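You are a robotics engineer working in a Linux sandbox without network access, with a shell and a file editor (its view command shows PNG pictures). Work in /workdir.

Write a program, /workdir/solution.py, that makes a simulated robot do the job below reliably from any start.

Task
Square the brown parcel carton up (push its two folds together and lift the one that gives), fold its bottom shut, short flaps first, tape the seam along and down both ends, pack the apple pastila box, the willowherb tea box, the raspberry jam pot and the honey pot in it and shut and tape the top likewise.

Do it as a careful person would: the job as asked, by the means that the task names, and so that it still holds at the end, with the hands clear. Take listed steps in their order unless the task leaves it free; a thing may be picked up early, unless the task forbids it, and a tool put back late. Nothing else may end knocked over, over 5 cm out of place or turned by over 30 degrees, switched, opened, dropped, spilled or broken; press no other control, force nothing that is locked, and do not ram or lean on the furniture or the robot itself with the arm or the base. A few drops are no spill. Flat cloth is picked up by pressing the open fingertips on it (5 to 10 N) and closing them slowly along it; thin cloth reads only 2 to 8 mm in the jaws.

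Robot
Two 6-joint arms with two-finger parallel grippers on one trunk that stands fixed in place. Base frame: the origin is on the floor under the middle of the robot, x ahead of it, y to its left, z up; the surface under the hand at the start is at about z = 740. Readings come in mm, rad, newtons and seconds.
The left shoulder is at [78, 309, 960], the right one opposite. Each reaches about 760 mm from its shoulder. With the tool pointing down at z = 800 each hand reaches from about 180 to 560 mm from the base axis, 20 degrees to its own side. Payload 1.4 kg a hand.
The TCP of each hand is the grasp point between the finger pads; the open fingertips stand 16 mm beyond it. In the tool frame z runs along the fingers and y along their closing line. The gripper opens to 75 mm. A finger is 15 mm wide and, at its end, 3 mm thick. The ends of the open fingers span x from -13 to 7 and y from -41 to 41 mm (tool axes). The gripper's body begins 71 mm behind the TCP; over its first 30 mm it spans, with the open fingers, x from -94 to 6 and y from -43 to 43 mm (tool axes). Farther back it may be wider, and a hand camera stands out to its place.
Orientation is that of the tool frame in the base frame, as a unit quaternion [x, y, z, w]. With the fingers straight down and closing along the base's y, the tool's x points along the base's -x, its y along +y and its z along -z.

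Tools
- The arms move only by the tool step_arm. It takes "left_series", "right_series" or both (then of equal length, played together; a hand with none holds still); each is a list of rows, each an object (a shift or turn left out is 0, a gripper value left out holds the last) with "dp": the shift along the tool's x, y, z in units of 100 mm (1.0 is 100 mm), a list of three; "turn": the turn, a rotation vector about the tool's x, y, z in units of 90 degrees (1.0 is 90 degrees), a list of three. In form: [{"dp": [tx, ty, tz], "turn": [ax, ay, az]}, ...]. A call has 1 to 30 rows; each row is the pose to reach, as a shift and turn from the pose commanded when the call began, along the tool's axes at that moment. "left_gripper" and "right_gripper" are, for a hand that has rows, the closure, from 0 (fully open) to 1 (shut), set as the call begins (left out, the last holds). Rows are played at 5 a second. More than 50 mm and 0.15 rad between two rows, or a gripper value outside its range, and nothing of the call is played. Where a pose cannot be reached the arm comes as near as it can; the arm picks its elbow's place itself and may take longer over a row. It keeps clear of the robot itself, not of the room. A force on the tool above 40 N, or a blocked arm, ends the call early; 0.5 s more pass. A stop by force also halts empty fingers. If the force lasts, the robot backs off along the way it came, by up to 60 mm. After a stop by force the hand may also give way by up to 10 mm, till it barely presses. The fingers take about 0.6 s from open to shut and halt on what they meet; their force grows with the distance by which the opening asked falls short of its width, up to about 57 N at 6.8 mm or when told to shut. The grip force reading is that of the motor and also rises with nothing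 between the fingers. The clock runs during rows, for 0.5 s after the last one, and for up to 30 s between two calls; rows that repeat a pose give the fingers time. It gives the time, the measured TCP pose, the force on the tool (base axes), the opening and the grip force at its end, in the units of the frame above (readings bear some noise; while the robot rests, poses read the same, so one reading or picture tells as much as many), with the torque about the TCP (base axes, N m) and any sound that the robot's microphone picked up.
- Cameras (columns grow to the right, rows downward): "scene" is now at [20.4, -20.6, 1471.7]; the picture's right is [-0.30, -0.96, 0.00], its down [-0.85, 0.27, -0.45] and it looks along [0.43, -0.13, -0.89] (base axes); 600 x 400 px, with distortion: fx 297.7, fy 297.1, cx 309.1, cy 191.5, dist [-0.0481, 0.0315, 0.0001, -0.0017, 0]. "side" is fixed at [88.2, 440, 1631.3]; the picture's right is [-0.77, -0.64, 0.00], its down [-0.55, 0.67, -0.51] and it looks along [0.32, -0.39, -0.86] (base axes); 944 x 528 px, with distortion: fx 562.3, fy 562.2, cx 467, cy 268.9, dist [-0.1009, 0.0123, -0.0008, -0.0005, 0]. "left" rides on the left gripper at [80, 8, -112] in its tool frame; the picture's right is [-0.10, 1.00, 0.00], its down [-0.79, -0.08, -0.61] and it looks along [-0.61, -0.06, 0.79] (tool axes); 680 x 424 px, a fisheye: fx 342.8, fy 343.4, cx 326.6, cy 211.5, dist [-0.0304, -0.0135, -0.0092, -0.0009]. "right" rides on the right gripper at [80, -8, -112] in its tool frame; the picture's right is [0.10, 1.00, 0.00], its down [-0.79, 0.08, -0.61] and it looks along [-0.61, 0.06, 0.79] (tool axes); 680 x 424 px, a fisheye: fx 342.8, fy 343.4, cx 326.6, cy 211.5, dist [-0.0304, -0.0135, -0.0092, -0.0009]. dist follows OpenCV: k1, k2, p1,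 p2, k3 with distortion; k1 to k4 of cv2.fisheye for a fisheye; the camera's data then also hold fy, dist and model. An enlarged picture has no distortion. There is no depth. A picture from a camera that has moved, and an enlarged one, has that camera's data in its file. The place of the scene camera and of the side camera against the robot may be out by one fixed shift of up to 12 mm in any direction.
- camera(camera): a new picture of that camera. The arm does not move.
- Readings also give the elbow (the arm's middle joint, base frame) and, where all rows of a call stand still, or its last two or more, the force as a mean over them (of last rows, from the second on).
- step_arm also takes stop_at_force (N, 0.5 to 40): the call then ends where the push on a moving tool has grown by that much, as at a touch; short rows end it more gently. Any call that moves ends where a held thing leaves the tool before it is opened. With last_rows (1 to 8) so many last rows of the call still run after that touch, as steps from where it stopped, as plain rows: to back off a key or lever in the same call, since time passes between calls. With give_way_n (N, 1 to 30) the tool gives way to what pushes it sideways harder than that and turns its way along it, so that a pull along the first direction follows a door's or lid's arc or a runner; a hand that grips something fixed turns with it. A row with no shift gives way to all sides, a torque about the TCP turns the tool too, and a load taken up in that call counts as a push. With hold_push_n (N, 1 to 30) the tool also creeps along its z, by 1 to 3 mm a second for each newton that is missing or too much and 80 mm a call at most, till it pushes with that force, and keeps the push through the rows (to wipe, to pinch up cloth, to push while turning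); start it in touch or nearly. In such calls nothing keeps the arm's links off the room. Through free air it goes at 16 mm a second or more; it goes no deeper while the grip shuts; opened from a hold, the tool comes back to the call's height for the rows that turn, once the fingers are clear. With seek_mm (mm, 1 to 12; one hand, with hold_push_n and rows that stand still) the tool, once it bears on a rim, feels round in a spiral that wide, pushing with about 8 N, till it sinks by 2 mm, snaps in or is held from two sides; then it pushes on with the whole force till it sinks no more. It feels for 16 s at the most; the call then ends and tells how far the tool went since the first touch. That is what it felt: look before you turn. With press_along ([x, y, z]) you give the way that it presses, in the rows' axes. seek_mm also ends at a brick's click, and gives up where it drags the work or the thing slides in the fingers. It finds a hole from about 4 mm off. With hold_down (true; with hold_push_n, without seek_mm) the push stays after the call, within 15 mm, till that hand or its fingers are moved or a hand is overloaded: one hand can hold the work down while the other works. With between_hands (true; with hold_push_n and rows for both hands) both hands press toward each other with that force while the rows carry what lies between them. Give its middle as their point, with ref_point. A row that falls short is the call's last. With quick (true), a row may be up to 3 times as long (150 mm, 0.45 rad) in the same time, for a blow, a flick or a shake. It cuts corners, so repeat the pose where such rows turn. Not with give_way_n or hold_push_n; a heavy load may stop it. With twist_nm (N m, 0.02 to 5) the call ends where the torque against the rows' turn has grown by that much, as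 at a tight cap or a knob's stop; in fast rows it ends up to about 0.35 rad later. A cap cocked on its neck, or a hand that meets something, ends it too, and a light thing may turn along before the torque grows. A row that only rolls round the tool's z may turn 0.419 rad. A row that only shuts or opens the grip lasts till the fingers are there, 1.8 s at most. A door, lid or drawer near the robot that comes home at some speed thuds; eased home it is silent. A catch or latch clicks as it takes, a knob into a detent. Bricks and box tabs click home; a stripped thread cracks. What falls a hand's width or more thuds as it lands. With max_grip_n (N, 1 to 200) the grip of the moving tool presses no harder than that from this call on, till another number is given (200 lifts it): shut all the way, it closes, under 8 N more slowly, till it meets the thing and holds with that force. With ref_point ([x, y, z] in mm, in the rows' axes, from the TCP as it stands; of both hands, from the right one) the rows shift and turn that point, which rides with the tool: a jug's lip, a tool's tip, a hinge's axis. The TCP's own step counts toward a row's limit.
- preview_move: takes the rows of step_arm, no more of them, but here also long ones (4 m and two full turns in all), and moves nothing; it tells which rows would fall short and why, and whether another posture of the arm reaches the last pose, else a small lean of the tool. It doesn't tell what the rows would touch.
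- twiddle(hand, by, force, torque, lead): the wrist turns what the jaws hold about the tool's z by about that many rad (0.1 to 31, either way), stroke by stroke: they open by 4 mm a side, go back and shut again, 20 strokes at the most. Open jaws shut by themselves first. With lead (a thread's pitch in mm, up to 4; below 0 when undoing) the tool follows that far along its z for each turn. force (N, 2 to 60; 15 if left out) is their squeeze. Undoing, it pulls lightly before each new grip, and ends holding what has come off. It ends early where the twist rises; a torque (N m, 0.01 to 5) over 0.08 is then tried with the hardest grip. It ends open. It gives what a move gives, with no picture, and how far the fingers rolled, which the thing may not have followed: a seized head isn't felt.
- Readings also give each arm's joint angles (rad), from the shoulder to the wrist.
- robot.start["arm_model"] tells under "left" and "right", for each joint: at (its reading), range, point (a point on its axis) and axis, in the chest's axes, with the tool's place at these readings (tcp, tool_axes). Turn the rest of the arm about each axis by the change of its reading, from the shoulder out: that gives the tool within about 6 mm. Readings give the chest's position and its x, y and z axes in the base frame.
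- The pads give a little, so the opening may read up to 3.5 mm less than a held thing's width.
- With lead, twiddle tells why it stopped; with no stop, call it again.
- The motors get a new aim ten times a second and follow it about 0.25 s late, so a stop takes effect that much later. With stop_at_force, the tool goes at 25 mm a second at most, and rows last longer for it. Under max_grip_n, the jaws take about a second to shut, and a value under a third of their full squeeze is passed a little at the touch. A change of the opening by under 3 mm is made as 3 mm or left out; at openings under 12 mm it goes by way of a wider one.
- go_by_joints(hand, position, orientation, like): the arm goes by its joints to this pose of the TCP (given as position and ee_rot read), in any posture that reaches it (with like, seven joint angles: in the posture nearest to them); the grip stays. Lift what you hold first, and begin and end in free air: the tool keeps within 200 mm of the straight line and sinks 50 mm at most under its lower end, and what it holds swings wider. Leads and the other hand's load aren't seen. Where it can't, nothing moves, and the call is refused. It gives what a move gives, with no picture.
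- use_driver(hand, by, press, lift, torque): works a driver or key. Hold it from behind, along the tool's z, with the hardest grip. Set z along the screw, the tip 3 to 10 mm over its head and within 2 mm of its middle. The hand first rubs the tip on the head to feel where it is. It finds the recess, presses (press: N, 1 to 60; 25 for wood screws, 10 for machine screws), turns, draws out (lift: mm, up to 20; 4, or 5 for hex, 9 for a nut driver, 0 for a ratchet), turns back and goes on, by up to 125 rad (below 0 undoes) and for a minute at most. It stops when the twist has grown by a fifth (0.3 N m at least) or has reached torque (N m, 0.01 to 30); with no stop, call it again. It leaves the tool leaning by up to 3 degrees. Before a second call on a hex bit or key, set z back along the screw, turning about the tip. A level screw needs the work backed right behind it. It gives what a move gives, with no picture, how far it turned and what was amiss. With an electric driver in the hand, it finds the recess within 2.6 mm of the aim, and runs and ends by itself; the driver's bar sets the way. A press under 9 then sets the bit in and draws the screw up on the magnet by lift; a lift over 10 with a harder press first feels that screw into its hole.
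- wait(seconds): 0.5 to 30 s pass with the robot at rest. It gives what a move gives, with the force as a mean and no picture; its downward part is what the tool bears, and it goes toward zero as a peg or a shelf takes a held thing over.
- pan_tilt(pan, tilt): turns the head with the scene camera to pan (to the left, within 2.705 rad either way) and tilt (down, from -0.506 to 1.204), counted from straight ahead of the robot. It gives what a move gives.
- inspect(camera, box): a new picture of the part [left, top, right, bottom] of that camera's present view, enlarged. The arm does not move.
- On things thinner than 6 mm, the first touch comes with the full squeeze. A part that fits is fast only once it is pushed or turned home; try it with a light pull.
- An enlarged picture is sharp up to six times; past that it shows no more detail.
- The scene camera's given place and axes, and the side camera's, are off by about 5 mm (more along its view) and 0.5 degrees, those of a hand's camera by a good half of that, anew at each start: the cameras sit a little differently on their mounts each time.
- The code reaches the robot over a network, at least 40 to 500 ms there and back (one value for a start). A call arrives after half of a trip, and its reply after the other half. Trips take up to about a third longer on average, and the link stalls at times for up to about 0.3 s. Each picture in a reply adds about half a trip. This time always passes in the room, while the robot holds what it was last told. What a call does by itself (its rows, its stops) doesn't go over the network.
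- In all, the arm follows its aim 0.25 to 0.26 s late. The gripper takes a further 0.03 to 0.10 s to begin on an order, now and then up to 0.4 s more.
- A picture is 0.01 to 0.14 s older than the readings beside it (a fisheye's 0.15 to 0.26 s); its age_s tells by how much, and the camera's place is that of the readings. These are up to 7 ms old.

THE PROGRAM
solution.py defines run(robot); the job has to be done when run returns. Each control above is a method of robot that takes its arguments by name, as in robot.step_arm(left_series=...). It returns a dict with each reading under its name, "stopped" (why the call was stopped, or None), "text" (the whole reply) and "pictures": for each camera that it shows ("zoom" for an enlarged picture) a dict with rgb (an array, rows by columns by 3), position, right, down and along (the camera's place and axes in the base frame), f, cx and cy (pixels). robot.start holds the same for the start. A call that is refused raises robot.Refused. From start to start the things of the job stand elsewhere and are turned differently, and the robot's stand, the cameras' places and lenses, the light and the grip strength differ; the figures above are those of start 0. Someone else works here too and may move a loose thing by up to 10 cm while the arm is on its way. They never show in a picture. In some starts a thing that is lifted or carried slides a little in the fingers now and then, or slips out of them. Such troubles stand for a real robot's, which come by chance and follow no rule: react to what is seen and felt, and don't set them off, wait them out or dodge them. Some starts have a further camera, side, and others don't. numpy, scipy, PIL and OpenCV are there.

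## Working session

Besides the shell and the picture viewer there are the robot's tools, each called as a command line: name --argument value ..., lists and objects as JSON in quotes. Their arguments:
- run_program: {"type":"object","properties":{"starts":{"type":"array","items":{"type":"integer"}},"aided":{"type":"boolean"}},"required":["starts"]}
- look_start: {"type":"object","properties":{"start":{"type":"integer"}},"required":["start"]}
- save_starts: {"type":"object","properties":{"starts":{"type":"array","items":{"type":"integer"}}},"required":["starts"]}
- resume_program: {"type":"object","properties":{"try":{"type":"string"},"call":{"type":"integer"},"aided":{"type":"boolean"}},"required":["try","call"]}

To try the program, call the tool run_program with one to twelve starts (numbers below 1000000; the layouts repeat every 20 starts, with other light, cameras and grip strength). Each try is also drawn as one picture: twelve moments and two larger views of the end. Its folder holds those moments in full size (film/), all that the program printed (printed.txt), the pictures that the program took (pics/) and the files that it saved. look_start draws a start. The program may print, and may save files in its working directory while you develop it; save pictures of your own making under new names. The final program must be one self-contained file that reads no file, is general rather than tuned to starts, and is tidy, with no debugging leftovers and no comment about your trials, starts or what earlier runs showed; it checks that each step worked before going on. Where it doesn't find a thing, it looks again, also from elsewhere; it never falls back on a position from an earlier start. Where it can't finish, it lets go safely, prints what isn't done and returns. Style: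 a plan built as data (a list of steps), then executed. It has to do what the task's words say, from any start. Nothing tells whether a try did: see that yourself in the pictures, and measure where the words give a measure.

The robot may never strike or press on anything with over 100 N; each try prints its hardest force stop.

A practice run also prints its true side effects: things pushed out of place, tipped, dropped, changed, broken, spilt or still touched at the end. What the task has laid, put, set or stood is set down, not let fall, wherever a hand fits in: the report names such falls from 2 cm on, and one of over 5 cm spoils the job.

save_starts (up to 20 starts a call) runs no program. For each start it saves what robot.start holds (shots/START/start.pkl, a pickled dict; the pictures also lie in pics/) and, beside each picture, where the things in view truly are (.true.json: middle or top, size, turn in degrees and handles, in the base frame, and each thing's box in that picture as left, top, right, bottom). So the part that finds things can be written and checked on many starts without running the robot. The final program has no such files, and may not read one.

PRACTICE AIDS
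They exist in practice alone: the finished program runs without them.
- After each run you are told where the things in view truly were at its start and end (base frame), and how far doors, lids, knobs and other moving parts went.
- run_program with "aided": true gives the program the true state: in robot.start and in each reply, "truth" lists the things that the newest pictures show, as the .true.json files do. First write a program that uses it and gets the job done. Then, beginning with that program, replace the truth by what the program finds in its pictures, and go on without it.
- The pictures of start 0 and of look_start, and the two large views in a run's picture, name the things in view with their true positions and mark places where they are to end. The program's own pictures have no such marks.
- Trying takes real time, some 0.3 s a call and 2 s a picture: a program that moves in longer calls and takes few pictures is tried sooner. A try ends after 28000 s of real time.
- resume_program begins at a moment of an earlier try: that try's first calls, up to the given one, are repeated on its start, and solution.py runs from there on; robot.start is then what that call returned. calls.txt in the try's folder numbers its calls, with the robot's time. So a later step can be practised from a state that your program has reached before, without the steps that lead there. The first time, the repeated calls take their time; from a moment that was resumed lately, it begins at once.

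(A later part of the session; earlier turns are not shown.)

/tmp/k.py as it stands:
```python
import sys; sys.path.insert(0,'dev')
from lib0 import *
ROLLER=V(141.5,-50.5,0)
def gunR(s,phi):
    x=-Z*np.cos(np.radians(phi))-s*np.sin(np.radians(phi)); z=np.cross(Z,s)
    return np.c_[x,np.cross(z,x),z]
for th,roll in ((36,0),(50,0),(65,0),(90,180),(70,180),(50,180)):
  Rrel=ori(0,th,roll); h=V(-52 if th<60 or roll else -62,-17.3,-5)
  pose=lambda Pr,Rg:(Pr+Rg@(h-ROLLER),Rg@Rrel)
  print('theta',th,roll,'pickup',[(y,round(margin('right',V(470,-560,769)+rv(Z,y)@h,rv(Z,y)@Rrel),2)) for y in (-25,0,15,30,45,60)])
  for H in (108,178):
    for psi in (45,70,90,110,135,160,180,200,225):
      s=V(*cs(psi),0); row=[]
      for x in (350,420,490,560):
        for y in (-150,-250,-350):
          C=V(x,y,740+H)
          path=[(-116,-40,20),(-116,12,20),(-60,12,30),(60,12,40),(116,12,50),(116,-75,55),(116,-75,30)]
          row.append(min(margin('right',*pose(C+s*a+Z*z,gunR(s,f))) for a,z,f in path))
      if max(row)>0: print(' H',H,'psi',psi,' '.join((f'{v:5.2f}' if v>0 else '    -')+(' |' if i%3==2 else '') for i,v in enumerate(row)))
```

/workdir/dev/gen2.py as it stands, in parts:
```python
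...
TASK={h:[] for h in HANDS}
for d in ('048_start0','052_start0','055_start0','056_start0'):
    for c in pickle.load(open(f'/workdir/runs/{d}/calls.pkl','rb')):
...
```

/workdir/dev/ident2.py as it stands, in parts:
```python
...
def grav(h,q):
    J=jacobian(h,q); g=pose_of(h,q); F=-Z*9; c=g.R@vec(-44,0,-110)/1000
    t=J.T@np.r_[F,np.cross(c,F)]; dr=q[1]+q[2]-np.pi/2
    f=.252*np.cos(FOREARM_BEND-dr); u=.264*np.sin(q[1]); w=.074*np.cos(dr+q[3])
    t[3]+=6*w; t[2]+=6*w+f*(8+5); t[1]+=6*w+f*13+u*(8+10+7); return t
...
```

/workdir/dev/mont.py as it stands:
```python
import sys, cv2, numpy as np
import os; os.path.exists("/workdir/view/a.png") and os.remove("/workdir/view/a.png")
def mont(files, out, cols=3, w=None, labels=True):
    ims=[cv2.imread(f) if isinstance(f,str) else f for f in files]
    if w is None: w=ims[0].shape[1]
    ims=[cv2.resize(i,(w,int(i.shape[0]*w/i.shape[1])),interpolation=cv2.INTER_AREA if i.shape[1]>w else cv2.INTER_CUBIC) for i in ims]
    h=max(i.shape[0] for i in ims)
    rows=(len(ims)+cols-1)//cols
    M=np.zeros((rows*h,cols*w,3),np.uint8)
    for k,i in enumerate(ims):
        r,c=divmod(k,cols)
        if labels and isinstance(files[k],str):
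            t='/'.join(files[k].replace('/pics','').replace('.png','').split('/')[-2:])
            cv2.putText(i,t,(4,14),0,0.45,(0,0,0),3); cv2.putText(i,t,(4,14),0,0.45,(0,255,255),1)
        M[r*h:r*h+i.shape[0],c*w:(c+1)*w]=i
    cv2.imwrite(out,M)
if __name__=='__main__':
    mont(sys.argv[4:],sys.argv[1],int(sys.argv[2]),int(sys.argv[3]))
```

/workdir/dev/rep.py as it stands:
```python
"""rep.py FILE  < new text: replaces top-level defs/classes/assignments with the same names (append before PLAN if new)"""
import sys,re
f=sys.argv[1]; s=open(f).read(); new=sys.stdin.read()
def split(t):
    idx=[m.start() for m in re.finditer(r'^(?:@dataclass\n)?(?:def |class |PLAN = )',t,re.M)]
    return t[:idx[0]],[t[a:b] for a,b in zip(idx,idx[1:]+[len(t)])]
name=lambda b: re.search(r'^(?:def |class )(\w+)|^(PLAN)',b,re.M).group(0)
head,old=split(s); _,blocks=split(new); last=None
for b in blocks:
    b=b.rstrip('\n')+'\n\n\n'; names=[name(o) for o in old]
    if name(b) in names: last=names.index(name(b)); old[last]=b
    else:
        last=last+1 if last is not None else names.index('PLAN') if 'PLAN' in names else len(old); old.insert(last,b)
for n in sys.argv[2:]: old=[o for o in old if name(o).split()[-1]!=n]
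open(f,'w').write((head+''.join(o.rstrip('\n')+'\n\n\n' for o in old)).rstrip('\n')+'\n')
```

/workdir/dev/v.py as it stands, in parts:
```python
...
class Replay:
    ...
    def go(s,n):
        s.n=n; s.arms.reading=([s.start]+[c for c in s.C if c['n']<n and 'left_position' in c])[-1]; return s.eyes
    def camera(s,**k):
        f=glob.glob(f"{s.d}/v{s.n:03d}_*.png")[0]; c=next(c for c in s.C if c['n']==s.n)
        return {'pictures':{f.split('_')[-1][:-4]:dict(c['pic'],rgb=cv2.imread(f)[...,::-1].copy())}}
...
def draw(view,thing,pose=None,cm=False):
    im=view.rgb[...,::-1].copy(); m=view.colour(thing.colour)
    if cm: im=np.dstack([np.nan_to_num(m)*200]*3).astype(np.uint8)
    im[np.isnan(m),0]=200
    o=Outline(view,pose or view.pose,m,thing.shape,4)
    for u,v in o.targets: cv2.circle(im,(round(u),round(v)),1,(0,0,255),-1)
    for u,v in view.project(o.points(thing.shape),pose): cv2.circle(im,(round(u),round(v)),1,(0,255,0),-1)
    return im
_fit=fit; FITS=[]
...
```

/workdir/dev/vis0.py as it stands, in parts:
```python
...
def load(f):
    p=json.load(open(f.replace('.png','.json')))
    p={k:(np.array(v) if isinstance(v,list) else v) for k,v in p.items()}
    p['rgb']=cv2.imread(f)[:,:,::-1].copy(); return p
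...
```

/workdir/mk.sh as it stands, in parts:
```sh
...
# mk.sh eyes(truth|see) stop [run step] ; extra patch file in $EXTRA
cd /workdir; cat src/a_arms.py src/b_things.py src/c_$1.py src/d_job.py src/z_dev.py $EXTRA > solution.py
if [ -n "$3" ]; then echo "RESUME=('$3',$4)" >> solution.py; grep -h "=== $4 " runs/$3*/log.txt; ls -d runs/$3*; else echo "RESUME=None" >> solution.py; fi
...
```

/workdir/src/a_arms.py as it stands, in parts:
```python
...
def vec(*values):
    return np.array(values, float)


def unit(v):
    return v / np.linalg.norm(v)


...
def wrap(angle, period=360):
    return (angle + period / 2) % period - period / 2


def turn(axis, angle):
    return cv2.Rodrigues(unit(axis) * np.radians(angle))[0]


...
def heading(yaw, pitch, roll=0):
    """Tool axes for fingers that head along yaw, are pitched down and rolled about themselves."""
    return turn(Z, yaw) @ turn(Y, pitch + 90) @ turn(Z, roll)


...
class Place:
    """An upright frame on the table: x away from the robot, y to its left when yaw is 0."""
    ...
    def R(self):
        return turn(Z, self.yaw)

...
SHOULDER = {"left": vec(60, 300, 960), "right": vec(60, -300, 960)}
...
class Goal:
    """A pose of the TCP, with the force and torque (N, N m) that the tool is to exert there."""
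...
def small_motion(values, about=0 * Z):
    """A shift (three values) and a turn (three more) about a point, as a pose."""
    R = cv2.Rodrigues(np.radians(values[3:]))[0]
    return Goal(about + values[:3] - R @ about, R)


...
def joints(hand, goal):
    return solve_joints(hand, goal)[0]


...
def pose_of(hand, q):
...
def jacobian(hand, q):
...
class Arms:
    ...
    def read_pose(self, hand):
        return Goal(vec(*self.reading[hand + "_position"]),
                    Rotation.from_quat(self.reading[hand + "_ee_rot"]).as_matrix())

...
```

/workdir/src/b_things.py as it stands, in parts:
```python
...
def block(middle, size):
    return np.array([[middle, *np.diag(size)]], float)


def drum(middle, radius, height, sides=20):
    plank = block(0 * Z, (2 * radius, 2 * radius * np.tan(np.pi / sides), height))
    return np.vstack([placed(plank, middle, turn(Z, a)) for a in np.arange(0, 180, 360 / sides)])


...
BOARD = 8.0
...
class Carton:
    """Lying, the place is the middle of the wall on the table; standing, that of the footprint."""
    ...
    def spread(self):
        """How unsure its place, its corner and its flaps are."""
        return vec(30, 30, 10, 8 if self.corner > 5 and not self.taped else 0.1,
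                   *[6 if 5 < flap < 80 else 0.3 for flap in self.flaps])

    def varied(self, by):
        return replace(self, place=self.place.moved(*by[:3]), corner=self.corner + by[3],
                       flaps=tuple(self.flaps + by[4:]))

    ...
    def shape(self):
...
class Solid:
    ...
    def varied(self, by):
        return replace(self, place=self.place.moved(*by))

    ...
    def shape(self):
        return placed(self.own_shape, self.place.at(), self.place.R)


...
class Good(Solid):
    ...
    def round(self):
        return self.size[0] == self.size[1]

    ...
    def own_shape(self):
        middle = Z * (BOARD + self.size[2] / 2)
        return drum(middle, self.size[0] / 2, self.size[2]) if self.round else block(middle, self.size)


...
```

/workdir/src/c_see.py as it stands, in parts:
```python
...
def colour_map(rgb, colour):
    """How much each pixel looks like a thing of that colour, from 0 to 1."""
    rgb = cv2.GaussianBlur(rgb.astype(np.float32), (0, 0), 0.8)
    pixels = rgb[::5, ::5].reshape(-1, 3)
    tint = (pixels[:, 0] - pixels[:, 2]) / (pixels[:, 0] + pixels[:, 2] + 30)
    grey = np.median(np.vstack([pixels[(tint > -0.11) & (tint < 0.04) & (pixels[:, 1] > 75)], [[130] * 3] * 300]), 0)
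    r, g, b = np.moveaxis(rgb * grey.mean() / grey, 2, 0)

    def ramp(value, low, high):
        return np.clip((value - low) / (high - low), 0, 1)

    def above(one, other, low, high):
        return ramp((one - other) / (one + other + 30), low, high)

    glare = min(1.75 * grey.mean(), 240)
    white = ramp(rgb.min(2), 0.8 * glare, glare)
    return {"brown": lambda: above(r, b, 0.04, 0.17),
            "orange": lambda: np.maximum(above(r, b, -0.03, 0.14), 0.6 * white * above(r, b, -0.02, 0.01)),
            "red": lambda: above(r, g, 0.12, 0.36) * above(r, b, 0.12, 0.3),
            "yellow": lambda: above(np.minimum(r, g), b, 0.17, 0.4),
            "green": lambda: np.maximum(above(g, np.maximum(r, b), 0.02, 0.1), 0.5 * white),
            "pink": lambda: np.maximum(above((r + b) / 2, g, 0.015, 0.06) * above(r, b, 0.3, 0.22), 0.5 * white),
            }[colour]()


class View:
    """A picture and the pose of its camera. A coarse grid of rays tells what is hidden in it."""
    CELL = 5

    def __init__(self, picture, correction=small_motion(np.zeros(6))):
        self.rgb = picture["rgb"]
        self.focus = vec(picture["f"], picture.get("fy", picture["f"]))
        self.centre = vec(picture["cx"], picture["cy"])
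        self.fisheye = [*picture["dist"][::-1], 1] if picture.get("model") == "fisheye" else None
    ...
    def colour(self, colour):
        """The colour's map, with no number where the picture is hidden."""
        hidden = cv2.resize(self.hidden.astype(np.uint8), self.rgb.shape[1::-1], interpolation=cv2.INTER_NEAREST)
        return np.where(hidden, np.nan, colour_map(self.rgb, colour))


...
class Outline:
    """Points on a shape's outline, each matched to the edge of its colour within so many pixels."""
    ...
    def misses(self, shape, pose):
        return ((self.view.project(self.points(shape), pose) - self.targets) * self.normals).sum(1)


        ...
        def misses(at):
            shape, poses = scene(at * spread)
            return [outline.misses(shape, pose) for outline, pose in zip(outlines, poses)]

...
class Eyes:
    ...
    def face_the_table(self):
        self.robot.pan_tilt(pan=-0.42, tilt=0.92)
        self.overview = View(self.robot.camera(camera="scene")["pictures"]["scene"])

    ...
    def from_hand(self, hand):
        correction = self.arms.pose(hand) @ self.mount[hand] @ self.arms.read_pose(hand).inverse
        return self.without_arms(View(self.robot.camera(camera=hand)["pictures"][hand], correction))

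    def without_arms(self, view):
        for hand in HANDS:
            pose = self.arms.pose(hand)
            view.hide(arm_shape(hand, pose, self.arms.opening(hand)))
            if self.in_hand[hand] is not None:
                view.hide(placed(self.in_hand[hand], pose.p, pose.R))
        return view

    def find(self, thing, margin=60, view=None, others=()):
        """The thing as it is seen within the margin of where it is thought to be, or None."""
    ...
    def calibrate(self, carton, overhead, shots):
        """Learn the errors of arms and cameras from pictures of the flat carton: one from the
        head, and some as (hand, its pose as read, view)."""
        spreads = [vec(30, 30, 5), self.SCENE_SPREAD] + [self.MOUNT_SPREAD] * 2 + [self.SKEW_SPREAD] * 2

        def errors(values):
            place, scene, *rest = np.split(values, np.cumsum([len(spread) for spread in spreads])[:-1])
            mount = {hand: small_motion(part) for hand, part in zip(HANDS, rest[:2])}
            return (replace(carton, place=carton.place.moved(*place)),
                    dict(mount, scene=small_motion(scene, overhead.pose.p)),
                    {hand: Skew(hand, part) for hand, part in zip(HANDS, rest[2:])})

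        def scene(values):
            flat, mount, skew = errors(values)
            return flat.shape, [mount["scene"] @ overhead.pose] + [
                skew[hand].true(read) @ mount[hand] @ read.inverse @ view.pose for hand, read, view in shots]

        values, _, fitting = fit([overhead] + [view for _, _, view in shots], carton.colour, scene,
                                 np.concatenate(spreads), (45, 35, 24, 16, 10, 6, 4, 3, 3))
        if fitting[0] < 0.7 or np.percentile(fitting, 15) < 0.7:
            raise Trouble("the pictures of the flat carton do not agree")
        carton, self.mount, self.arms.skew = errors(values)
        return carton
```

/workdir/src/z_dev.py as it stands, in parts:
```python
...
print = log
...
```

run_program --starts '[0,8,14]' --aided true

```text
start 0: the program ran to its end; ended at 95 s after 56 calls; force stops 0; side effects: none; picture: runs/060_start0/film.png
truly, at the start (base frame, mm): brown parcel carton middle [466.0, -163.0, 742.0], turned -114.0 degrees; apple pastila box middle [515.0, 89.0, 765.0], turned -97.0 degrees; brown parcel carton inside top [425.0, -145.0, 813.0], turned -114.0 degrees; willowherb tea box middle [599.0, 78.0, 783.0], turned -97.0 degrees; raspberry jam pot middle [434.0, 144.0, 785.0], turned -97.0 degrees; honey pot middle [423.0, 57.0, 785.0], turned -97.0 degrees; brown parcel carton back bottom flap middle [330.0, -256.0, 751.0], turned to 0.0 degrees (shut 90.0, open 0.0); brown parcel carton front bottom flap middle [387.0, -128.0, 742.0], turned to 0.0 degrees (shut 90.0, open 0.0); brown parcel carton right bottom flap middle [322.0, -285.0, 744.0], turned to -0.0 degrees (shut 90.0, open 0.0); brown parcel carton left bottom flap middle [403.0, -102.0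, 748.0], turned to 0.0 degrees (shut 90.0, open 0.0); brown parcel carton back wall middle [410.0, -291.0, 751.0], turned to 178.0 degrees (shut 90.0, open 0.0); brown parcel carton left wall middle [478.0, -136.0, 748.0], turned to 2.0 degrees (shut 90.0, open 0.0); brown parcel carton back top flap middle [489.0, -326.0, 751.0], turned to 0.0 degrees (shut 90.0, open 0.0); brown parcel carton front top flap middle [545.0, -198.0, 742.0], turned to 0.0 degrees (shut 90.0, open 0.0); brown parcel carton left top flap middle [553.0, -169.0, 748.0], turned to 0.0 degrees (shut 90.0, open 0.0); parcel goods board middle [508.0, 90.0, 744.0], turned -97.0 degrees
truly, at the end (base frame, mm): brown parcel carton middle [466.0, -163.0, 742.0], turned -114.0 degrees; apple pastila box middle [515.0, 89.0, 765.0], turned -97.0 degrees; brown parcel carton inside top [425.0, -145.0, 813.0], turned -114.0 degrees; willowherb tea box middle [599.0, 78.0, 783.0], turned -97.0 degrees; raspberry jam pot middle [434.0, 144.0, 785.0], turned -97.0 degrees; honey pot middle [423.0, 57.0, 785.0], turned -97.0 degrees
truly, parts that move: brown parcel carton back bottom flap turns from 90 (shut) to 0 (open) degrees: 0 at the start, 0 to 0 on the way, 0 at the end; brown parcel carton front bottom flap turns from 90 (shut) to 0 (open) degrees: 0 at the start, 0 to 0 on the way, 0 at the end; brown parcel carton right bottom flap turns from 90 (shut) to 0 (open) degrees: -0 at the start, -0 to -0 on the way, -0 at the end; brown parcel carton left bottom flap turns from 90 (shut) to 0 (open) degrees: 0 at the start, 0 to 0 on the way, 0 at the end; brown parcel carton back wall turns from 90 (shut) to 0 (open) degrees: 178 at the start, 178 to 178 on the way, 178 at the end; brown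 parcel carton left wall turns from 90 (shut) to 0 (open) degrees: 2 at the start, 2 to 2 on the way, 2 at the end; brown parcel carton back top flap turns from 90 (shut) to 0 (open) degrees: 0 at the start, 0 to 0 on the way, 0 at the end; brown parcel carton front top flap turns from 90 (shut) to 0 (open) degrees: 0 at the start, 0 to 0 on the way, 0 at the end

start 8: the program ran to its end; ended at 96 s after 56 calls; force stops 0; side effects: none; picture: runs/060_start8/film.png
truly, at the start (base frame, mm): brown parcel carton middle [439.0, -143.0, 742.0], turned -103.0 degrees; apple pastila box middle [503.0, 124.0, 765.0], turned -88.0 degrees; brown parcel carton inside top [395.0, -133.0, 813.0], turned -103.0 degrees; willowherb tea box middle [587.0, 127.0, 783.0], turned -88.0 degrees; raspberry jam pot middle [413.0, 165.0, 785.0], turned -88.0 degrees; honey pot middle [417.0, 77.0, 785.0], turned -88.0 degrees; brown parcel carton left bottom flap middle [365.0, -95.0, 748.0], turned to 0.0 degrees (shut 90.0, open 0.0); brown parcel carton front bottom flap middle [355.0, -123.0, 742.0], turned to 0.0 degrees (shut 90.0, open 0.0); brown parcel carton back bottom flap middle [323.0, -260.0, 751.0], turned to 0.0 degrees (shut 90.0, open 0.0); brown parcel carton left wall middle [445.0, -114.0, 748.0], turned to 2.0 degrees (shut 90.0, open 0.0); brown parcel carton right bottom flap middle [320.0, -290.0, 744.0], turned to -0.0 degrees (shut 90.0, open 0.0); brown parcel carton back wall middle [407.0, -279.0, 751.0], turned to 178.0 degrees (shut 90.0, open 0.0); brown parcel carton right wall middle [400.0, -309.0, 744.0], turned to 2.0 degrees (shut 90.0, open 0.0); brown parcel carton left top flap middle [526.0, -132.0, 748.0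], turned to 0.0 degrees (shut 90.0, open 0.0); brown parcel carton front top flap middle [523.0, -163.0, 742.0], turned to 0.0 degrees (shut 90.0, open 0.0); brown parcel carton back top flap middle [491.0, -299.0, 751.0], turned to 0.0 degrees (shut 90.0, open 0.0)
truly, at the end (base frame, mm): brown parcel carton middle [439.0, -143.0, 742.0], turned -103.0 degrees; apple pastila box middle [503.0, 124.0, 765.0], turned -88.0 degrees; brown parcel carton inside top [395.0, -133.0, 813.0], turned -103.0 degrees; willowherb tea box middle [587.0, 127.0, 783.0], turned -88.0 degrees; raspberry jam pot middle [413.0, 165.0, 785.0], turned -88.0 degrees; honey pot middle [417.0, 77.0, 785.0], turned -88.0 degrees
truly, parts that move: brown parcel carton left bottom flap turns from 90 (shut) to 0 (open) degrees: 0 at the start, 0 to 0 on the way, 0 at the end; brown parcel carton front bottom flap turns from 90 (shut) to 0 (open) degrees: 0 at the start, 0 to 0 on the way, 0 at the end; brown parcel carton back bottom flap turns from 90 (shut) to 0 (open) degrees: 0 at the start, 0 to 0 on the way, 0 at the end; brown parcel carton left wall turns from 90 (shut) to 0 (open) degrees: 2 at the start, 2 to 2 on the way, 2 at the end; brown parcel carton right bottom flap turns from 90 (shut) to 0 (open) degrees: -0 at the start, -0 to -0 on the way, -0 at the end; brown parcel carton back wall turns from 90 (shut) to 0 (open) degrees: 178 at the start, 178 to 178 on the way, 178 at the end; brown parcel carton right wall turns from 90 (shut) to 0 (open) degrees: 2 at the start, 2 to 2 on the way, 2 at the end; brown parcel carton left top flap turns from 90 (shut) to 0 (open) degrees: 0 at the start, 0 to 0 on the way, 0 at the end

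start 14: the program ran to its end; ended at 108 s after 56 calls; force stops 0; side effects: none; picture: runs/060_start14/film.png
truly, at the start (base frame, mm): brown parcel carton middle [421.0, -172.0, 742.0], turned -96.0 degrees; apple pastila box middle [510.0, 96.0, 765.0], turned -111.0 degrees; brown parcel carton inside top [377.0, -168.0, 813.0], turned -96.0 degrees; willowherb tea box middle [588.0, 65.0, 783.0], turned -111.0 degrees; raspberry jam pot middle [444.0, 169.0, 785.0], turned -111.0 degrees; honey pot middle [412.0, 87.0, 785.0], turned -111.0 degrees; brown parcel carton back bottom flap middle [322.0, -303.0, 751.0], turned to 0.0 degrees (shut 90.0, open 0.0); brown parcel carton front bottom flap middle [335.0, -164.0, 742.0], turned to 0.0 degrees (shut 90.0, open 0.0); brown parcel carton left bottom flap middle [342.0, -134.0, 748.0], turned to 0.0 degrees (shut 90.0, open 0.0); brown parcel carton back wall middle [408.0, -312.0, 751.0], turned to 178.0 degrees (shut 90.0, open 0.0); brown parcel carton left wall middle [424.0, -142.0, 748.0], turned to 2.0 degrees (shut 90.0, open 0.0); parcel goods board middle [503.0, 98.0, 744.0], turned -111.0 degrees; brown parcel carton back top flap middle [493.0, -320.0, 751.0], turned to 0.0 degrees (shut 90.0, open 0.0); brown parcel carton left top flap middle [506.0, -150.0, 748.0], turned to 0.0 degrees (shut 90.0, open 0.0); brown parcel carton front top flap middle [507.0, -181.0, 742.0], turned to 0.0 degrees (shut 90.0, open 0.0); brown parcel carton right top flap middle [487.0, -350.0, 744.0], turned to -0.0 degrees (shut 90.0, open 0.0)
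truly, at the end (base frame, mm): brown parcel carton middle [421.0, -172.0, 742.0], turned -96.0 degrees; apple pastila box middle [510.0, 96.0, 765.0], turned -111.0 degrees; brown parcel carton inside top [377.0, -168.0, 813.0], turned -96.0 degrees; willowherb tea box middle [588.0, 65.0, 783.0], turned -111.0 degrees; raspberry jam pot middle [444.0, 169.0, 785.0], turned -111.0 degrees; honey pot middle [412.0, 87.0, 785.0], turned -111.0 degrees
truly, parts that move: brown parcel carton back bottom flap turns from 90 (shut) to 0 (open) degrees: 0 at the start, 0 to 0 on the way, 0 at the end; brown parcel carton front bottom flap turns from 90 (shut) to 0 (open) degrees: 0 at the start, 0 to 0 on the way, 0 at the end; brown parcel carton left bottom flap turns from 90 (shut) to 0 (open) degrees: 0 at the start, 0 to 0 on the way, 0 at the end; brown parcel carton back wall turns from 90 (shut) to 0 (open) degrees: 178 at the start, 178 to 178 on the way, 178 at the end; brown parcel carton left wall turns from 90 (shut) to 0 (open) degrees: 2 at the start, 2 to 2 on the way, 2 at the end; brown parcel carton back top flap turns from 90 (shut) to 0 (open) degrees: 0 at the start, 0 to 0 on the way, 0 at the end; brown parcel carton left top flap turns from 90 (shut) to 0 (open) degrees: 0 at the start, 0 to 0 on the way, 0 at the end; brown parcel carton front top flap turns from 90 (shut) to 0 (open) degrees: 0 at the start, 0 to 0 on the way, 0 at the end
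```

```bash
cd /workdir && cat > dev/v2.py <<'E'
exec(open('/workdir/dev/v.py').read())
rows=[]
for d in sorted(glob.glob('runs/05[789]_*')+glob.glob('runs/060_*')):
    r=Replay(d); T=r.T; N='brown parcel carton'
    pts={'':(0,0),' back wall':(0,-139.9),' left wall':(0,30),' back bottom flap':(-86.3,-139.9),' back top flap':(86.3,-139.9),' front top flap':(86.3,0),' front bottom flap':(-86.3,0),' left top flap':(82.5,30),' left bottom flap':(-82.5,30)}
    a=np.array([complex(*v) for v in pts.values()]); b=np.array([complex(*T[N+k]['centre'][:2]) for k in pts]); rot=np.vdot(a-a.mean(),b-b.mean()); rot/=abs(rot); o=b.mean()-rot*a.mean()
    c=Carton(Place(o.real,o.imag,np.degrees(np.angle(rot)))); S=c.shape; mid=c.place.at(0,-70)
    for f in sorted(glob.glob(d+'/v*_left.png')+glob.glob(d+'/v*_right.png')):
        n,h=f.split('/v')[-1][:-4].split('_'); r.go(int(n)); v=r.eyes.from_hand(h); g=r.arms.read_pose(h); p0=v.pose.p
        if unit(p0-mid)[2]<.5: continue
        pose=lambda x: small_motion(np.r_[x[:3],np.degrees(x[3:6]/300)],p0)@v.pose
        x,ins,fi=_fit([v],'brown',lambda x:(S,[pose(x)]),vec(20,20,20,25,25,25),(40,30,20,12,8,5,3,3))
        if fi[0]<.8 or ins[0]<.5: continue
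        O=Outline(v,pose(x),v.colour('brown'),S,3); m=O.misses(S,pose(x)); J=np.array([O.misses(S,pose(x+e*.1))-m for e in np.eye(6)]).T*10; k=abs(m)<1.5; J=np.c_[J[k],np.ones(k.sum())]
        rows.append(dict(s=int(d.split('start')[1]),h=h,q=joints(h,g),qr=np.array(r.arms.reading[h+'_joint angles']),p0=p0,H=J.T@J,b=J.T@(J[:,:6]@x-m[k]),x=x,res=m[k].std()))
pickle.dump(rows,open('/tmp/rows.pkl','wb')); print(len(rows),np.mean([r['res'] for r in rows])); print(np.degrees(np.std([r['q']-r['qr'] for r in rows],0))*10)
E
python3 dev/v2.py; cat > dev/v3.py <<'E'
exec(open('/workdir/dev/v.py').read())
exec(open('/workdir/dev/ident2.py').read().split("'rb'))")[1].split('def cols')[0])
rows=pickle.load(open('/tmp/rows.pkl','rb'))
def cols(h,q,p0):
    J=jacobian(h,q); g=pose_of(h,q); w=J[3:].T; v=J[:3].T*1000+np.cross(w,p0-g.p); A=np.c_[v,w*300].T*np.pi/180; t=grav(h,q)
    rot=lambda R,c: np.c_[np.cross(R.T,p0-c),R.T*300].T*np.pi/180; I=np.eye(3); sh=lambda R: np.r_[R,0*R]; Rq=turn(Z,np.degrees(q[0]))
    d=dict(off=(A,1.5),msh=(sh(g.R),2),mrot=(rot(g.R,p0),.25),trot=(rot(g.R,g.p),1.5),wrot=(rot(I,g.p),1.5),bsh=(sh(I),4),brot=(rot(I,SHOULDER[h])[:,:2],.7),rsh=(sh(Rq),4),rrot=(rot(Rq,g.p),1.5),
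      sag=((A*t)[:,1:5],1),back=((A*np.tanh(t/.1))[:,1:],1),scale=(A*(q-vec(-.8*(h=='left'),.4,1.9,.5,1.57,0)),1))
    d={k:(np.vstack([m,np.zeros(m.shape[1])]),s) for k,(m,s) in d.items()}; d['edge']=(np.eye(7)[:,6:],1); return d
for r in rows: r['c']=cols(r['h'],r['q'],r['p0']); Hs=r['H']/1+np.eye(7)*1e-4; r['y']=np.linalg.solve(Hs,r['b']); r['W']=np.linalg.cholesky(np.linalg.inv(np.linalg.inv(Hs)+np.diag([.3]*6+[.02]))).T
def trial(own,common,show=()):
    idx={}; pr=[]
    def at(key,k,r):
        if key not in idx: n=r['c'][k][0].shape[1]; idx[key]=slice(len(pr),len(pr)+n); pr.extend([r['c'][k][1]]*n)
        return idx[key]
    ent=[[(at((k,r['s'],r['h']),k,r),k) for k in own]+[(at((k,),k,r),k) for k in common] for r in rows]; A=np.zeros((len(rows),7,len(pr)))
    for i,(r,e) in enumerate(zip(rows,ent)):
        for sl,k in e: A[i,:,sl]=r['W']@r['c'][k][0]
    A=A.reshape(-1,len(pr))*pr; y=np.concatenate([r['W']@r['y'] for r in rows]); H=A.T@A+np.eye(len(pr)); s=np.linalg.solve(H,A.T@y); e=y-A@s
    print(own,common,f'chi {e.std():.2f} cost {e@e+s@s+np.linalg.slogdet(H)[1]:.0f}',*[f'{k}{np.array2string((s*pr)[idx[(k,)]],precision=2)}' for k in common])
    for st,h in show: print('   ',st,h,*[f'{k}{(s*pr)[idx[(k,st,h)]]}' for k in own])
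B=['msh','mrot','edge']
if __name__=='__main__':
  for o in (['off'],['trot'],['wrot','bsh'],['off','bsh','brot'],['off','trot'],['off','wrot','bsh'],['off','scale']): trial(B+o,[])
  for c in (['sag'],['back'],['scale'],['brot','bsh'],['wrot','bsh'],['rsh','rrot'],['trot','msh']): trial(B+['off'],c)
E
python3 dev/v3.py
```

```text
222 0.2847628013251725
['msh', 'mrot', 'edge', 'off'] [] chi 2.28 cost 9339
['msh', 'mrot', 'edge', 'trot'] [] chi 7.35 cost 85227
['msh', 'mrot', 'edge', 'wrot', 'bsh'] [] chi 4.28 cost 30470
['msh', 'mrot', 'edge', 'off', 'bsh', 'brot'] [] chi 1.25 cost 3994
['msh', 'mrot', 'edge', 'off', 'trot'] [] chi 2.28 cost 9429
['msh', 'mrot', 'edge', 'off', 'wrot', 'bsh'] [] chi 1.30 cost 4272
['msh', 'mrot', 'edge', 'off', 'scale'] [] chi 1.74 cost 6467
['msh', 'mrot', 'edge', 'off'] ['sag'] chi 2.12 cost 8298 sag[-0.   -0.02  0.52 -0.55]
['msh', 'mrot', 'edge', 'off'] ['back'] chi 2.11 cost 8256 back[-0.36 -0.21  0.35 -0.12  0.01]
['msh', 'mrot', 'edge', 'off'] ['scale'] chi 2.10 cost 8186 scale[-0.29 -0.32 -0.17 -0.49  0.13  0.02]
['msh', 'mrot', 'edge', 'off'] ['brot', 'bsh'] chi 1.84 cost 6560 brot[ 0.08 -0.8 ] bsh[ 5.64 -1.15 -4.22]
['msh', 'mrot', 'edge', 'off'] ['wrot', 'bsh'] chi 1.87 cost 6768 wrot[-0.01 -0.69  0.04] bsh[ 6.53 -1.47 -1.93]
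['msh', 'mrot', 'edge', 'off'] ['rsh', 'rrot'] chi 2.23 cost 9036 rsh[2.31 0.25 1.98] rrot[ 0.29 -0.09  0.  ]
['msh', 'mrot', 'edge', 'off'] ['trot', 'msh'] chi 2.28 cost 9336 trot[-0.17 -0.11  0.22] msh[-0.15  1.3   1.69]Traceback (most recent call last):
  File "/workdir/dev/v2.py", line 16, in <module>
    pickle.dump(rows,open('/tmp/rows.pkl','wb')); print(len(rows),np.mean([r['res'] for r in rows])); print(np.degrees(np.std([r['q']-r['qr'] for r in rows],0))*10)
                                                                                                                               ~~~~~~^~~~~~~~
ValueError: operands could not be broadcast together with shapes (6,) (7,) 
```

```bash
cd /workdir && python3 - <<'E'
__name__='x'
exec(open('dev/v3.py').read())
from collections import Counter
n=Counter((r['s'],r['h']) for r in rows)
trial(B+['off','bsh','brot'],['sag','back','msh','mrot'],sorted(k for k in n if n[k]>5))
trial(B+['off','bsh','brot'],['scale','rsh','rrot','sag','back'])
trial(B+['off','bsh','brot','scale'],['sag','back'])
trial(B+['off','bsh','brot','trot'],['sag','back'])
trial(B+['off','bsh','brot'],['back'])
trial(B+['off','bsh','brot'],['sag'])
E
```

```text
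['msh', 'mrot', 'edge', 'off', 'bsh', 'brot'] ['sag', 'back', 'msh', 'mrot'] chi 1.05 cost 3309 sag[ 0.05 -0.01  0.38  0.4 ] back[-0.22  0.32  0.14  0.14  0.  ] msh[-0.06  0.8   1.36] mrot[-0.2  -0.08  0.04]
    0 left msh[-2.7 -0.4  1.9] mrot[ 0.1  0.  -0. ] edge[-0.4] off[ 0.4  0.   0.4  1.7  0.8 -1.2] bsh[ 8.2 -1.9 -2.8] brot[ 0.2 -0.8]
    0 right msh[ 0.2 -0.7 -1.3] mrot[-0.1 -0.   0. ] edge[0.4] off[ 0.5  0.6 -0.1  3.8  2.   0.7] bsh[15.6  0.2 -3.9] brot[ 0.2 -1.1]
    1 left msh[0.7 1.8 0.2] mrot[ 0.1  0.1 -0.1] edge[-0.5] off[ 0.4 -0.1  0.9 -2.9  1.1 -1.6] bsh[-7.5  2.   0.2] brot[-0.2 -0.8]
    2 left msh[2.2 4.2 1.5] mrot[-0.1 -0.2 -0.1] edge[-0.7] off[ 0.4 -0.3  0.6  1.5  1.4  0.6] bsh[ 9.7  1.4 -3.7] brot[ 0.1 -0.6]
    3 left msh[ 1.  -0.   3.1] mrot[-0.1  0.1  0. ] edge[-0.5] off[ 0.3 -0.3 -0.  -2.2  1.1  0.6] bsh[-8.5  0.7 -2.9] brot[-0.2 -0.4]
    4 left msh[-0.1 -1.2 -1.9] mrot[ 0.1 -0.1  0.1] edge[-0.6] off[ 0.4 -0.5 -0.1 -3.6  1.8  1.9] bsh[-14.8   0.5  -1.4] brot[ 0.  -0.4]
    4 right msh[-1.7  0.9  2.9] mrot[-0.4 -0.  -0. ] edge[-0.7] off[-0.1  0.2  0.  -2.3 -1.2  0.2] bsh[-7.1 -4.1  0.4] brot[-0.2 -0.7]
    8 left msh[-3.   0.  -0.6] mrot[ 0.1  0.1 -0. ] edge[-0.8] off[ 0.6  0.1  0.2  0.1  1.7 -1. ] bsh[ 1.5  1.9 -2.5] brot[ 0.1 -1. ]
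    8 right msh[-1.3  2.   1.4] mrot[ 0.2 -0.1  0.1] edge[-0.] off[-0.   0.6 -0.3  1.  -0.4  4.3] bsh[ 4.3 -5.6 -2.3] brot[ 0.1 -1.1]
    14 left msh[ 0.1 -0.9 -0.2] mrot[-0. -0.  0.] edge[-0.9] off[ 0.4  0.2 -0.2  3.   1.2 -0.5] bsh[11.8  2.7 -6.6] brot[-0.3 -0.6]
    14 right msh[ 3.4 -1.9 -3.8] mrot[-0.2 -0.1  0.1] edge[0.3] off[ 0.6  0.5 -0.4  1.4  1.8  1.7] bsh[ 6.2  0.1 -1.3] brot[ 0.1 -0.7]
    17 left msh[-1.2 -0.3  0.3] mrot[-0.1  0.1 -0. ] edge[-0.9] off[ 0.1 -0.6  0.7 -1.3  1.2 -1.1] bsh[ 0.1 -0.  -2.8] brot[ 0.5 -0.8]
    17 right msh[ 1.2 -0.7 -2.8] mrot[ 0.1 -0.2 -0. ] edge[-0.5] off[ 0.4  0.1  0.7  0.9  1.5 -0.8] bsh[8.5 1.4 0.3] brot[ 0.2 -0.9]
    19 left msh[ 0.6 -2.1  0.2] mrot[0.1 0.2 0.1] edge[-0.8] off[ 0.7  0.5  0.7  1.6  0.5 -0.1] bsh[ 9.4 -2.  -0.6] brot[-0.1 -1.2]
    19 right msh[ 0.2 -0.   0.3] mrot[ 0.  -0.1 -0. ] edge[-0.3] off[-0.   0.3 -0.7  0.8 -1.1 -1.2] bsh[ 1.3 -2.8 -1.4] brot[ 0.1 -0.7]
['msh', 'mrot', 'edge', 'off', 'bsh', 'brot'] ['scale', 'rsh', 'rrot', 'sag', 'back'] chi 0.99 cost 3213 scale[-0.15  0.06  0.02  0.08 -0.25 -0.01] rsh[ 0.69  0.35 -1.7 ] rrot[-0.14 -0.09 -0.25] sag[ 0.04 -0.01  0.39 -0.26] back[-0.18  0.33  0.15  0.18  0.  ]
['msh', 'mrot', 'edge', 'off', 'bsh', 'brot', 'scale'] ['sag', 'back'] chi 0.97 cost 3483 sag[ 0.06 -0.03  0.36 -0.43] back[-0.16  0.26  0.13  0.19  0.  ]
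['msh', 'mrot', 'edge', 'off', 'bsh', 'brot', 'trot'] ['sag', 'back'] chi 1.05 cost 3413 sag[ 0.05 -0.01  0.36  0.38] back[-0.22  0.34  0.14  0.14  0.  ]
['msh', 'mrot', 'edge', 'off', 'bsh', 'brot'] ['back'] chi 1.12 cost 3515 back[-0.02  0.17  0.26  0.19  0.  ]
['msh', 'mrot', 'edge', 'off', 'bsh', 'brot'] ['sag'] chi 1.07 cost 3380 sag[ 0.05 -0.01  0.53  0.86]
```

```bash
cd /workdir && python3 dev/rep.py src/a_arms.py <<'E'
class Skew:
    """How an arm truly stands: it droops, and the zeros of its joints and its base are off. The
    values are the six zeros, then the shift and turn of a hand that points down ahead of its base."""

    def __init__(self, hand, values=np.zeros(12)):
        ahead = Goal(SHOULDER[hand] + vec(300, 0, -100), heading(0, 90))
        self.hand, self.zeros, self.base = hand, values[:6], small_motion(np.zeros(6))
        self.base = small_motion(values[6:], ahead.p) @ Goal(ahead.p - self.true(ahead).p, np.eye(3))

    def offsets(self, q):
        pitch = q[1:4].sum() - np.pi / 2
        droop = vec(0, 0.45 * np.sin(q[1]), 0, 0.85 * np.cos(pitch), 0.43 * np.sin(pitch) * np.cos(q[4]), 0)
        return np.radians(self.zeros + droop)

    def true(self, read):
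        q = joints(self.hand, read)
        return self.base @ pose_of(self.hand, q + self.offsets(q))

    def motor_angles(self, true):
        q = joints(self.hand, self.base.inverse @ true)
        return q - self.offsets(q)
E
sed -i 's/SKEW_SPREAD = .*/SKEW_SPREAD = vec(0.4, 0.5, 0.5, 2.2, 1.5, 1.8, 2.5, 2.5, 3, 0.3, 1, 0.1)/' src/c_see.py
python3 dev/v1.py runs/058_start0 runs/059_start{17,19,4,8,14} | grep -v '^  [LR] ' && python3 dev/mont.py view/a.png 3 520 view/f{17,18,19,20,21,13}.png
```

```text
runs/058_start0 raw [-8.2 -1.8 -0.9]0.79
  cal [ 0.6 -0.  -0.3]1.00 scene [ 17.2   1.9 -12.7  -0.2   0.1   0.2] fit [10  9 10 10  9  7  9 10  9  9 10 10 10 10 10 10  8] 3s
  orange[-0.4  2.3  0.9]0.77 pink[ 0.4 -1.5 -1.2]0.91 green[ 1.  -2.5  1.2]0.97 redNONE yellowNONE  4s
runs/059_start17 raw [14.   8.5 -0.1]1.00
  cal [ 1.6 -0.4 -0. ]1.00 scene [-8.6 -8.4 -2.1 -0.1  0.2  0. ] fit [10  7 10 10  9  9 10  9  9 10 10 10 10 10 10 10  9] 3s
  orange[0.8 0.3 0.6]0.85 pink[ 3.3 -0.   0.4]0.91 green[ 4.8 -1.2 -0.1]0.69 redNONE yellowNONE  4s
runs/059_start19 raw [ 6.9 -5.2 -0.5]0.81
  cal [ 1.6 -0.4 -0.6]1.00 scene [  3.4   7.3 -16.8  -0.3   0.1  -0. ] fit [10  9  7  8  9  8  9  9  9  6  8 10 10  9 10  9 10] 3s
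  orange[ 1.8 -2.   0.6]0.88 pink[ 0.6 -3.3  0.5]0.81 green[ 3.2 -3.6 -0.9]0.92 redNONE yellowNONE  4s
runs/059_start4 raw [-5.9 -3.6  0.3]1.00
  cal [-0.  -2.1  0.3]1.00 scene [ 6.3 -5.7  0.1  0.4  0.   0.2] fit [10 10 10  9 10 10 10 10  5  9 10  9 10 10 10 10  9] 3s
  orange[ 2.2 -2.4  1. ]0.87 pink[-1.5 -3.6 -0.7]0.82 green[ 0.7 -3.1 -1. ]0.95 redNONE yellowNONE  4s
runs/059_start8 raw [ 4.2  2.8 -0.8]1.00
  cal [-0.2 -1.5 -0.4]1.00 scene [ 0.3 -2.4 -1.5 -0.3  0.3  0.2] fit [10  6 10 10 10 10 10  9  8 10 10 10 10  9 10 10  9] 3s
  orange[ 1.3 -0.3  0.3]0.84 pink[-1.2 -4.8  0.1]0.86 green[ 0.  -5.1  1.7]1.00 redNONE yellowNONE  4s
runs/059_start14 raw [-5.2 -8.9  0.4]0.90
  cal [-1.3 -1.5  0.2]1.00 scene [  9.5  11.4 -11.2  -0.4   0.1   0.1] fit [10  9 10 10  9 10 10  9  3 10 10  9  9 10 10 10 10] 3s
  orange[-0.7 -2.1  1.7]0.86 pink[-3.6 -4.7 -0.1]1.00 green[-3.5 -3.  -0.5]0.64 redNONE yellowNONE  4s
```

View /workdir/view/a.png

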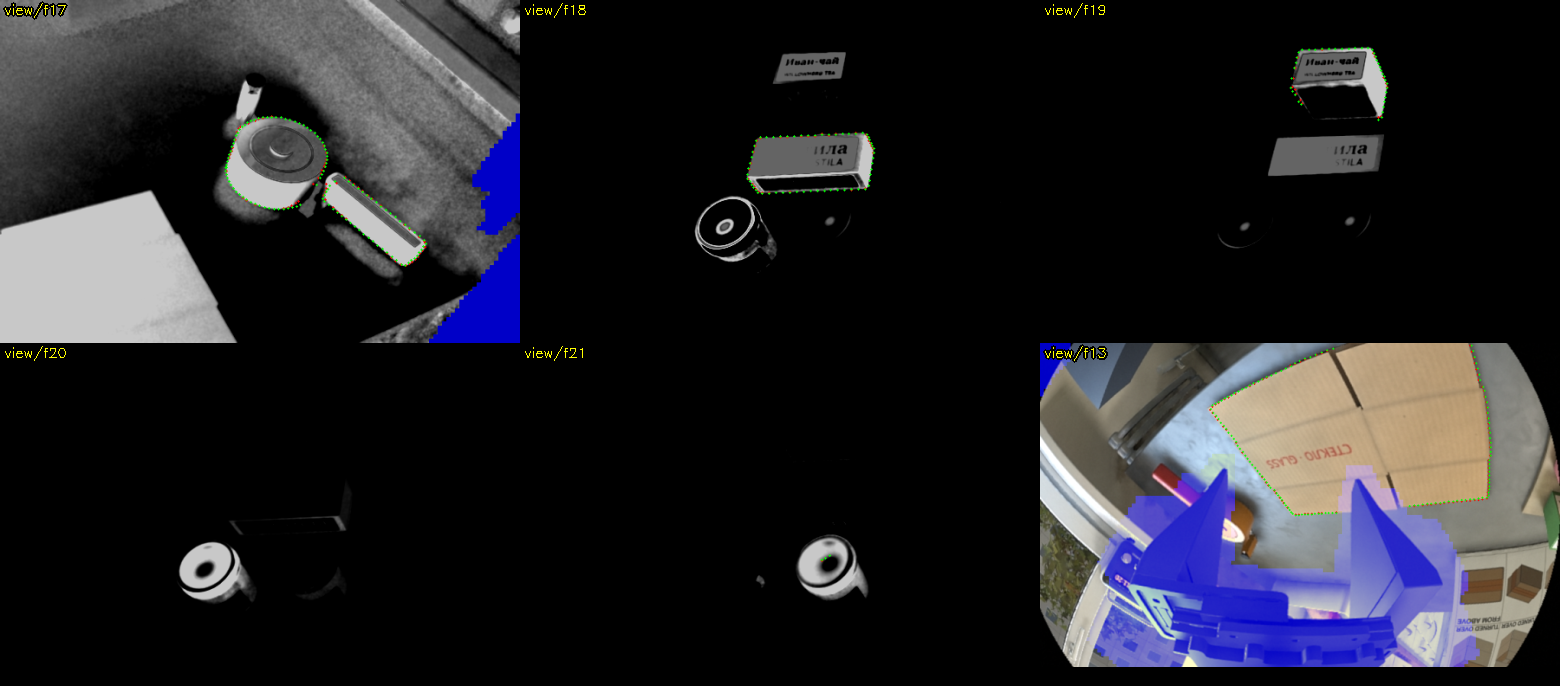

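```bash
cd /workdir && python3 - <<'E'
s=open('src/b_things.py').read()
s=s.replace('''        middle = Z * (BOARD + self.size[2] / 2)
        return drum(middle, self.size[0] / 2, self.size[2]) if self.round else block(middle, self.size)''','''        """All of a box; of a pot, the lid that bears its colour."""
        if self.round:
            return drum(Z * (BOARD + self.size[2] - 6), self.size[0] / 2, 12)
        return block(Z * (BOARD + self.size[2] / 2), self.size)''')
open('src/b_things.py','w').write(s)
s=open('src/c_see.py').read()
a=s.index('    return {"brown"'); b=s.index('class View')
s=s[:a]+'''    if colour == "brown":
        likeness = above(r, b, 0.04, 0.17)
    elif colour == "orange":
        likeness = np.maximum(above(r, b, 0.05, 0.22), white * above(r, b, -0.02, 0.01))
    elif colour == "red":
        likeness = above(r, g, 0.1, 0.3) * above(r, b, 0.1, 0.28)
    elif colour == "yellow":
        likeness = above(np.minimum(r, g), b, 0.15, 0.35)
    elif colour == "green":
        likeness = np.maximum(above(g, np.maximum(r, b), 0, 0.07), white / 2)
    else:
        likeness = np.maximum(above((r + b) / 2, g, 0.01, 0.05) * above(r, b, 0.3, 0.22), white / 2)
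    return cv2.morphologyEx(likeness.astype(np.float32), cv2.MORPH_CLOSE, np.ones((5, 5)))


'''+s[b:]
s=s.replace("np.percentile(fitting, 15)","np.percentile(fitting, 20)")
open('src/c_see.py','w').write(s)
E
python3 dev/v1.py runs/058_start0 runs/059_start{17,19,4,8,14} | grep orange
cat > dev/v4.py <<'E'
exec(open('/workdir/dev/v.py').read())
rng=np.random.default_rng(0); k=0
for d in ('048_start0','052_start0','055_start0','056_start0'):
    r=Replay('runs/'+d); r.eyes.mount['scene']=small_motion(vec(17,2,-13,-.2,.1,.2),vec(30,-34,1486)); T={}
    for c in r.C:
        T.update({t['name'].replace('brown parcel carton','').strip():t for t in c.get('truth',[])})
        if c['call']!='inspect' or c['pic']['along'][1]<-.45: continue
        T.update({t['name'].replace('brown parcel carton','').strip():t for x in r.C if x['n']==c['n']+1 for t in x['truth']})
        f=T['']; lw=T['left wall']['now']; C=(vec(*f['centre'])+T['back wall']['centre'])/2; yaw=wrap(f['yaw']+90,180); up='' if abs(f['tilt']-90)>40 else 'bottom' if C[2]>830 else 'top'
        fl=[T.get(f'{a} bottom flap',{}).get('now',88) for a in('left','right','back','front')] if up=='bottom' else [0]*4
        tr=Carton(Place(*(C if up or f['tilt']>90 else f['centre'])[:2],yaw),up,lw,tuple(fl),up=='top' or f['tilt']>150)
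        r.go(c['n']); v=r.eyes.without_arms(View(r.camera()['pictures']['zoom'],r.eyes.mount['scene'])); o=f"{d[:3]} {c['n']} {up[:1]} {lw:.0f} "
        for e in (vec(8,-8,4,0,0,0,0,0),vec(-50,45,-15,0,0,0,0,0)):
            g=r.eyes.find(tr.varied(e+np.r_[0,0,0,tr.spread[3:]*rng.choice([-1,1],5)]),view=v)
            o+='NONE ' if g is None else f"{np.r_[g.place.x-tr.place.x,g.place.y-tr.place.y,g.place.yaw-yaw,g.corner-lw,vec(*g.flaps)-fl].round().astype(int)} {FITS[-1][1][0]:.1f}/{FITS[-1][2][0]:.2f} ".replace('  ',' ')
        print(k,o); cv2.imwrite(f'view/f{k}.png',draw(v,g or tr)); k+=1
E
time python3 dev/v4.py
```

```text
  orange[-1.1  2.2  0.9]0.75 pink[ 0.5 -1.5 -1.1]0.91 green[ 1.3 -2.5 -0.3]1.00 red[ 0.1 -2.2  0. ]0.85 yellow[-0.7 -1.7  0. ]0.57  4s
  orange[1.5 0.5 0.5]0.71 pink[ 3.4 -0.2  0.7]0.91 green[ 5.2 -1.5 -0.3]0.78 red[ 3.  -0.7  0. ]0.91 yellow[ 2.6 -1.3  0. ]0.70  4s
  orange[ 2.3 -1.1  0.2]0.76 pink[ 0.6 -3.4  0.9]0.81 green[ 3.  -4.  -0.1]1.00 red[-0.3 -3.5 -0. ]0.91 yellow[-0.6 -3.5 -0. ]0.77  4s
  orange[ 2.9 -1.8  0.8]0.79 pink[-1.5 -3.5 -0.4]0.80 green[ 0.4 -3.2 -1.2]1.00 red[-3.1 -4.3 -0. ]0.98 yellow[-3.4 -3.4 -0. ]0.95  4s
  orange[ 1.2 -0.4  0. ]0.81 pink[-1.2 -4.8  0.1]0.86 green[ 0.  -5.2  0.6]1.00 red[-1.  -5.2 -0. ]0.89 yellow[-2.4 -4.4  0. ]0.83  4s
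  orange[-1.1 -2.3  1.3]0.80 pink[-3.6 -4.7  0.1]1.00 green[-2.3 -3.8  0.2]0.98 red[-6.  -5.7  0. ]0.79 yellow[-5.7 -4.8  0. ]0.78  4sTraceback (most recent call last):
  File "/workdir/dev/v4.py", line 9, in <module>
    f=T['']; lw=T['left wall']['now']; C=(vec(*f['centre'])+T['back wall']['centre'])/2; yaw=wrap(f['yaw']+90,180); up='' if abs(f['tilt']-90)>40 else 'bottom' if C[2]>830 else 'top'
                ~^^^^^^^^^^^^^
KeyError: 'left wall'

real	0m0.779s
user	0m0.915s
sys	0m0.064s
```

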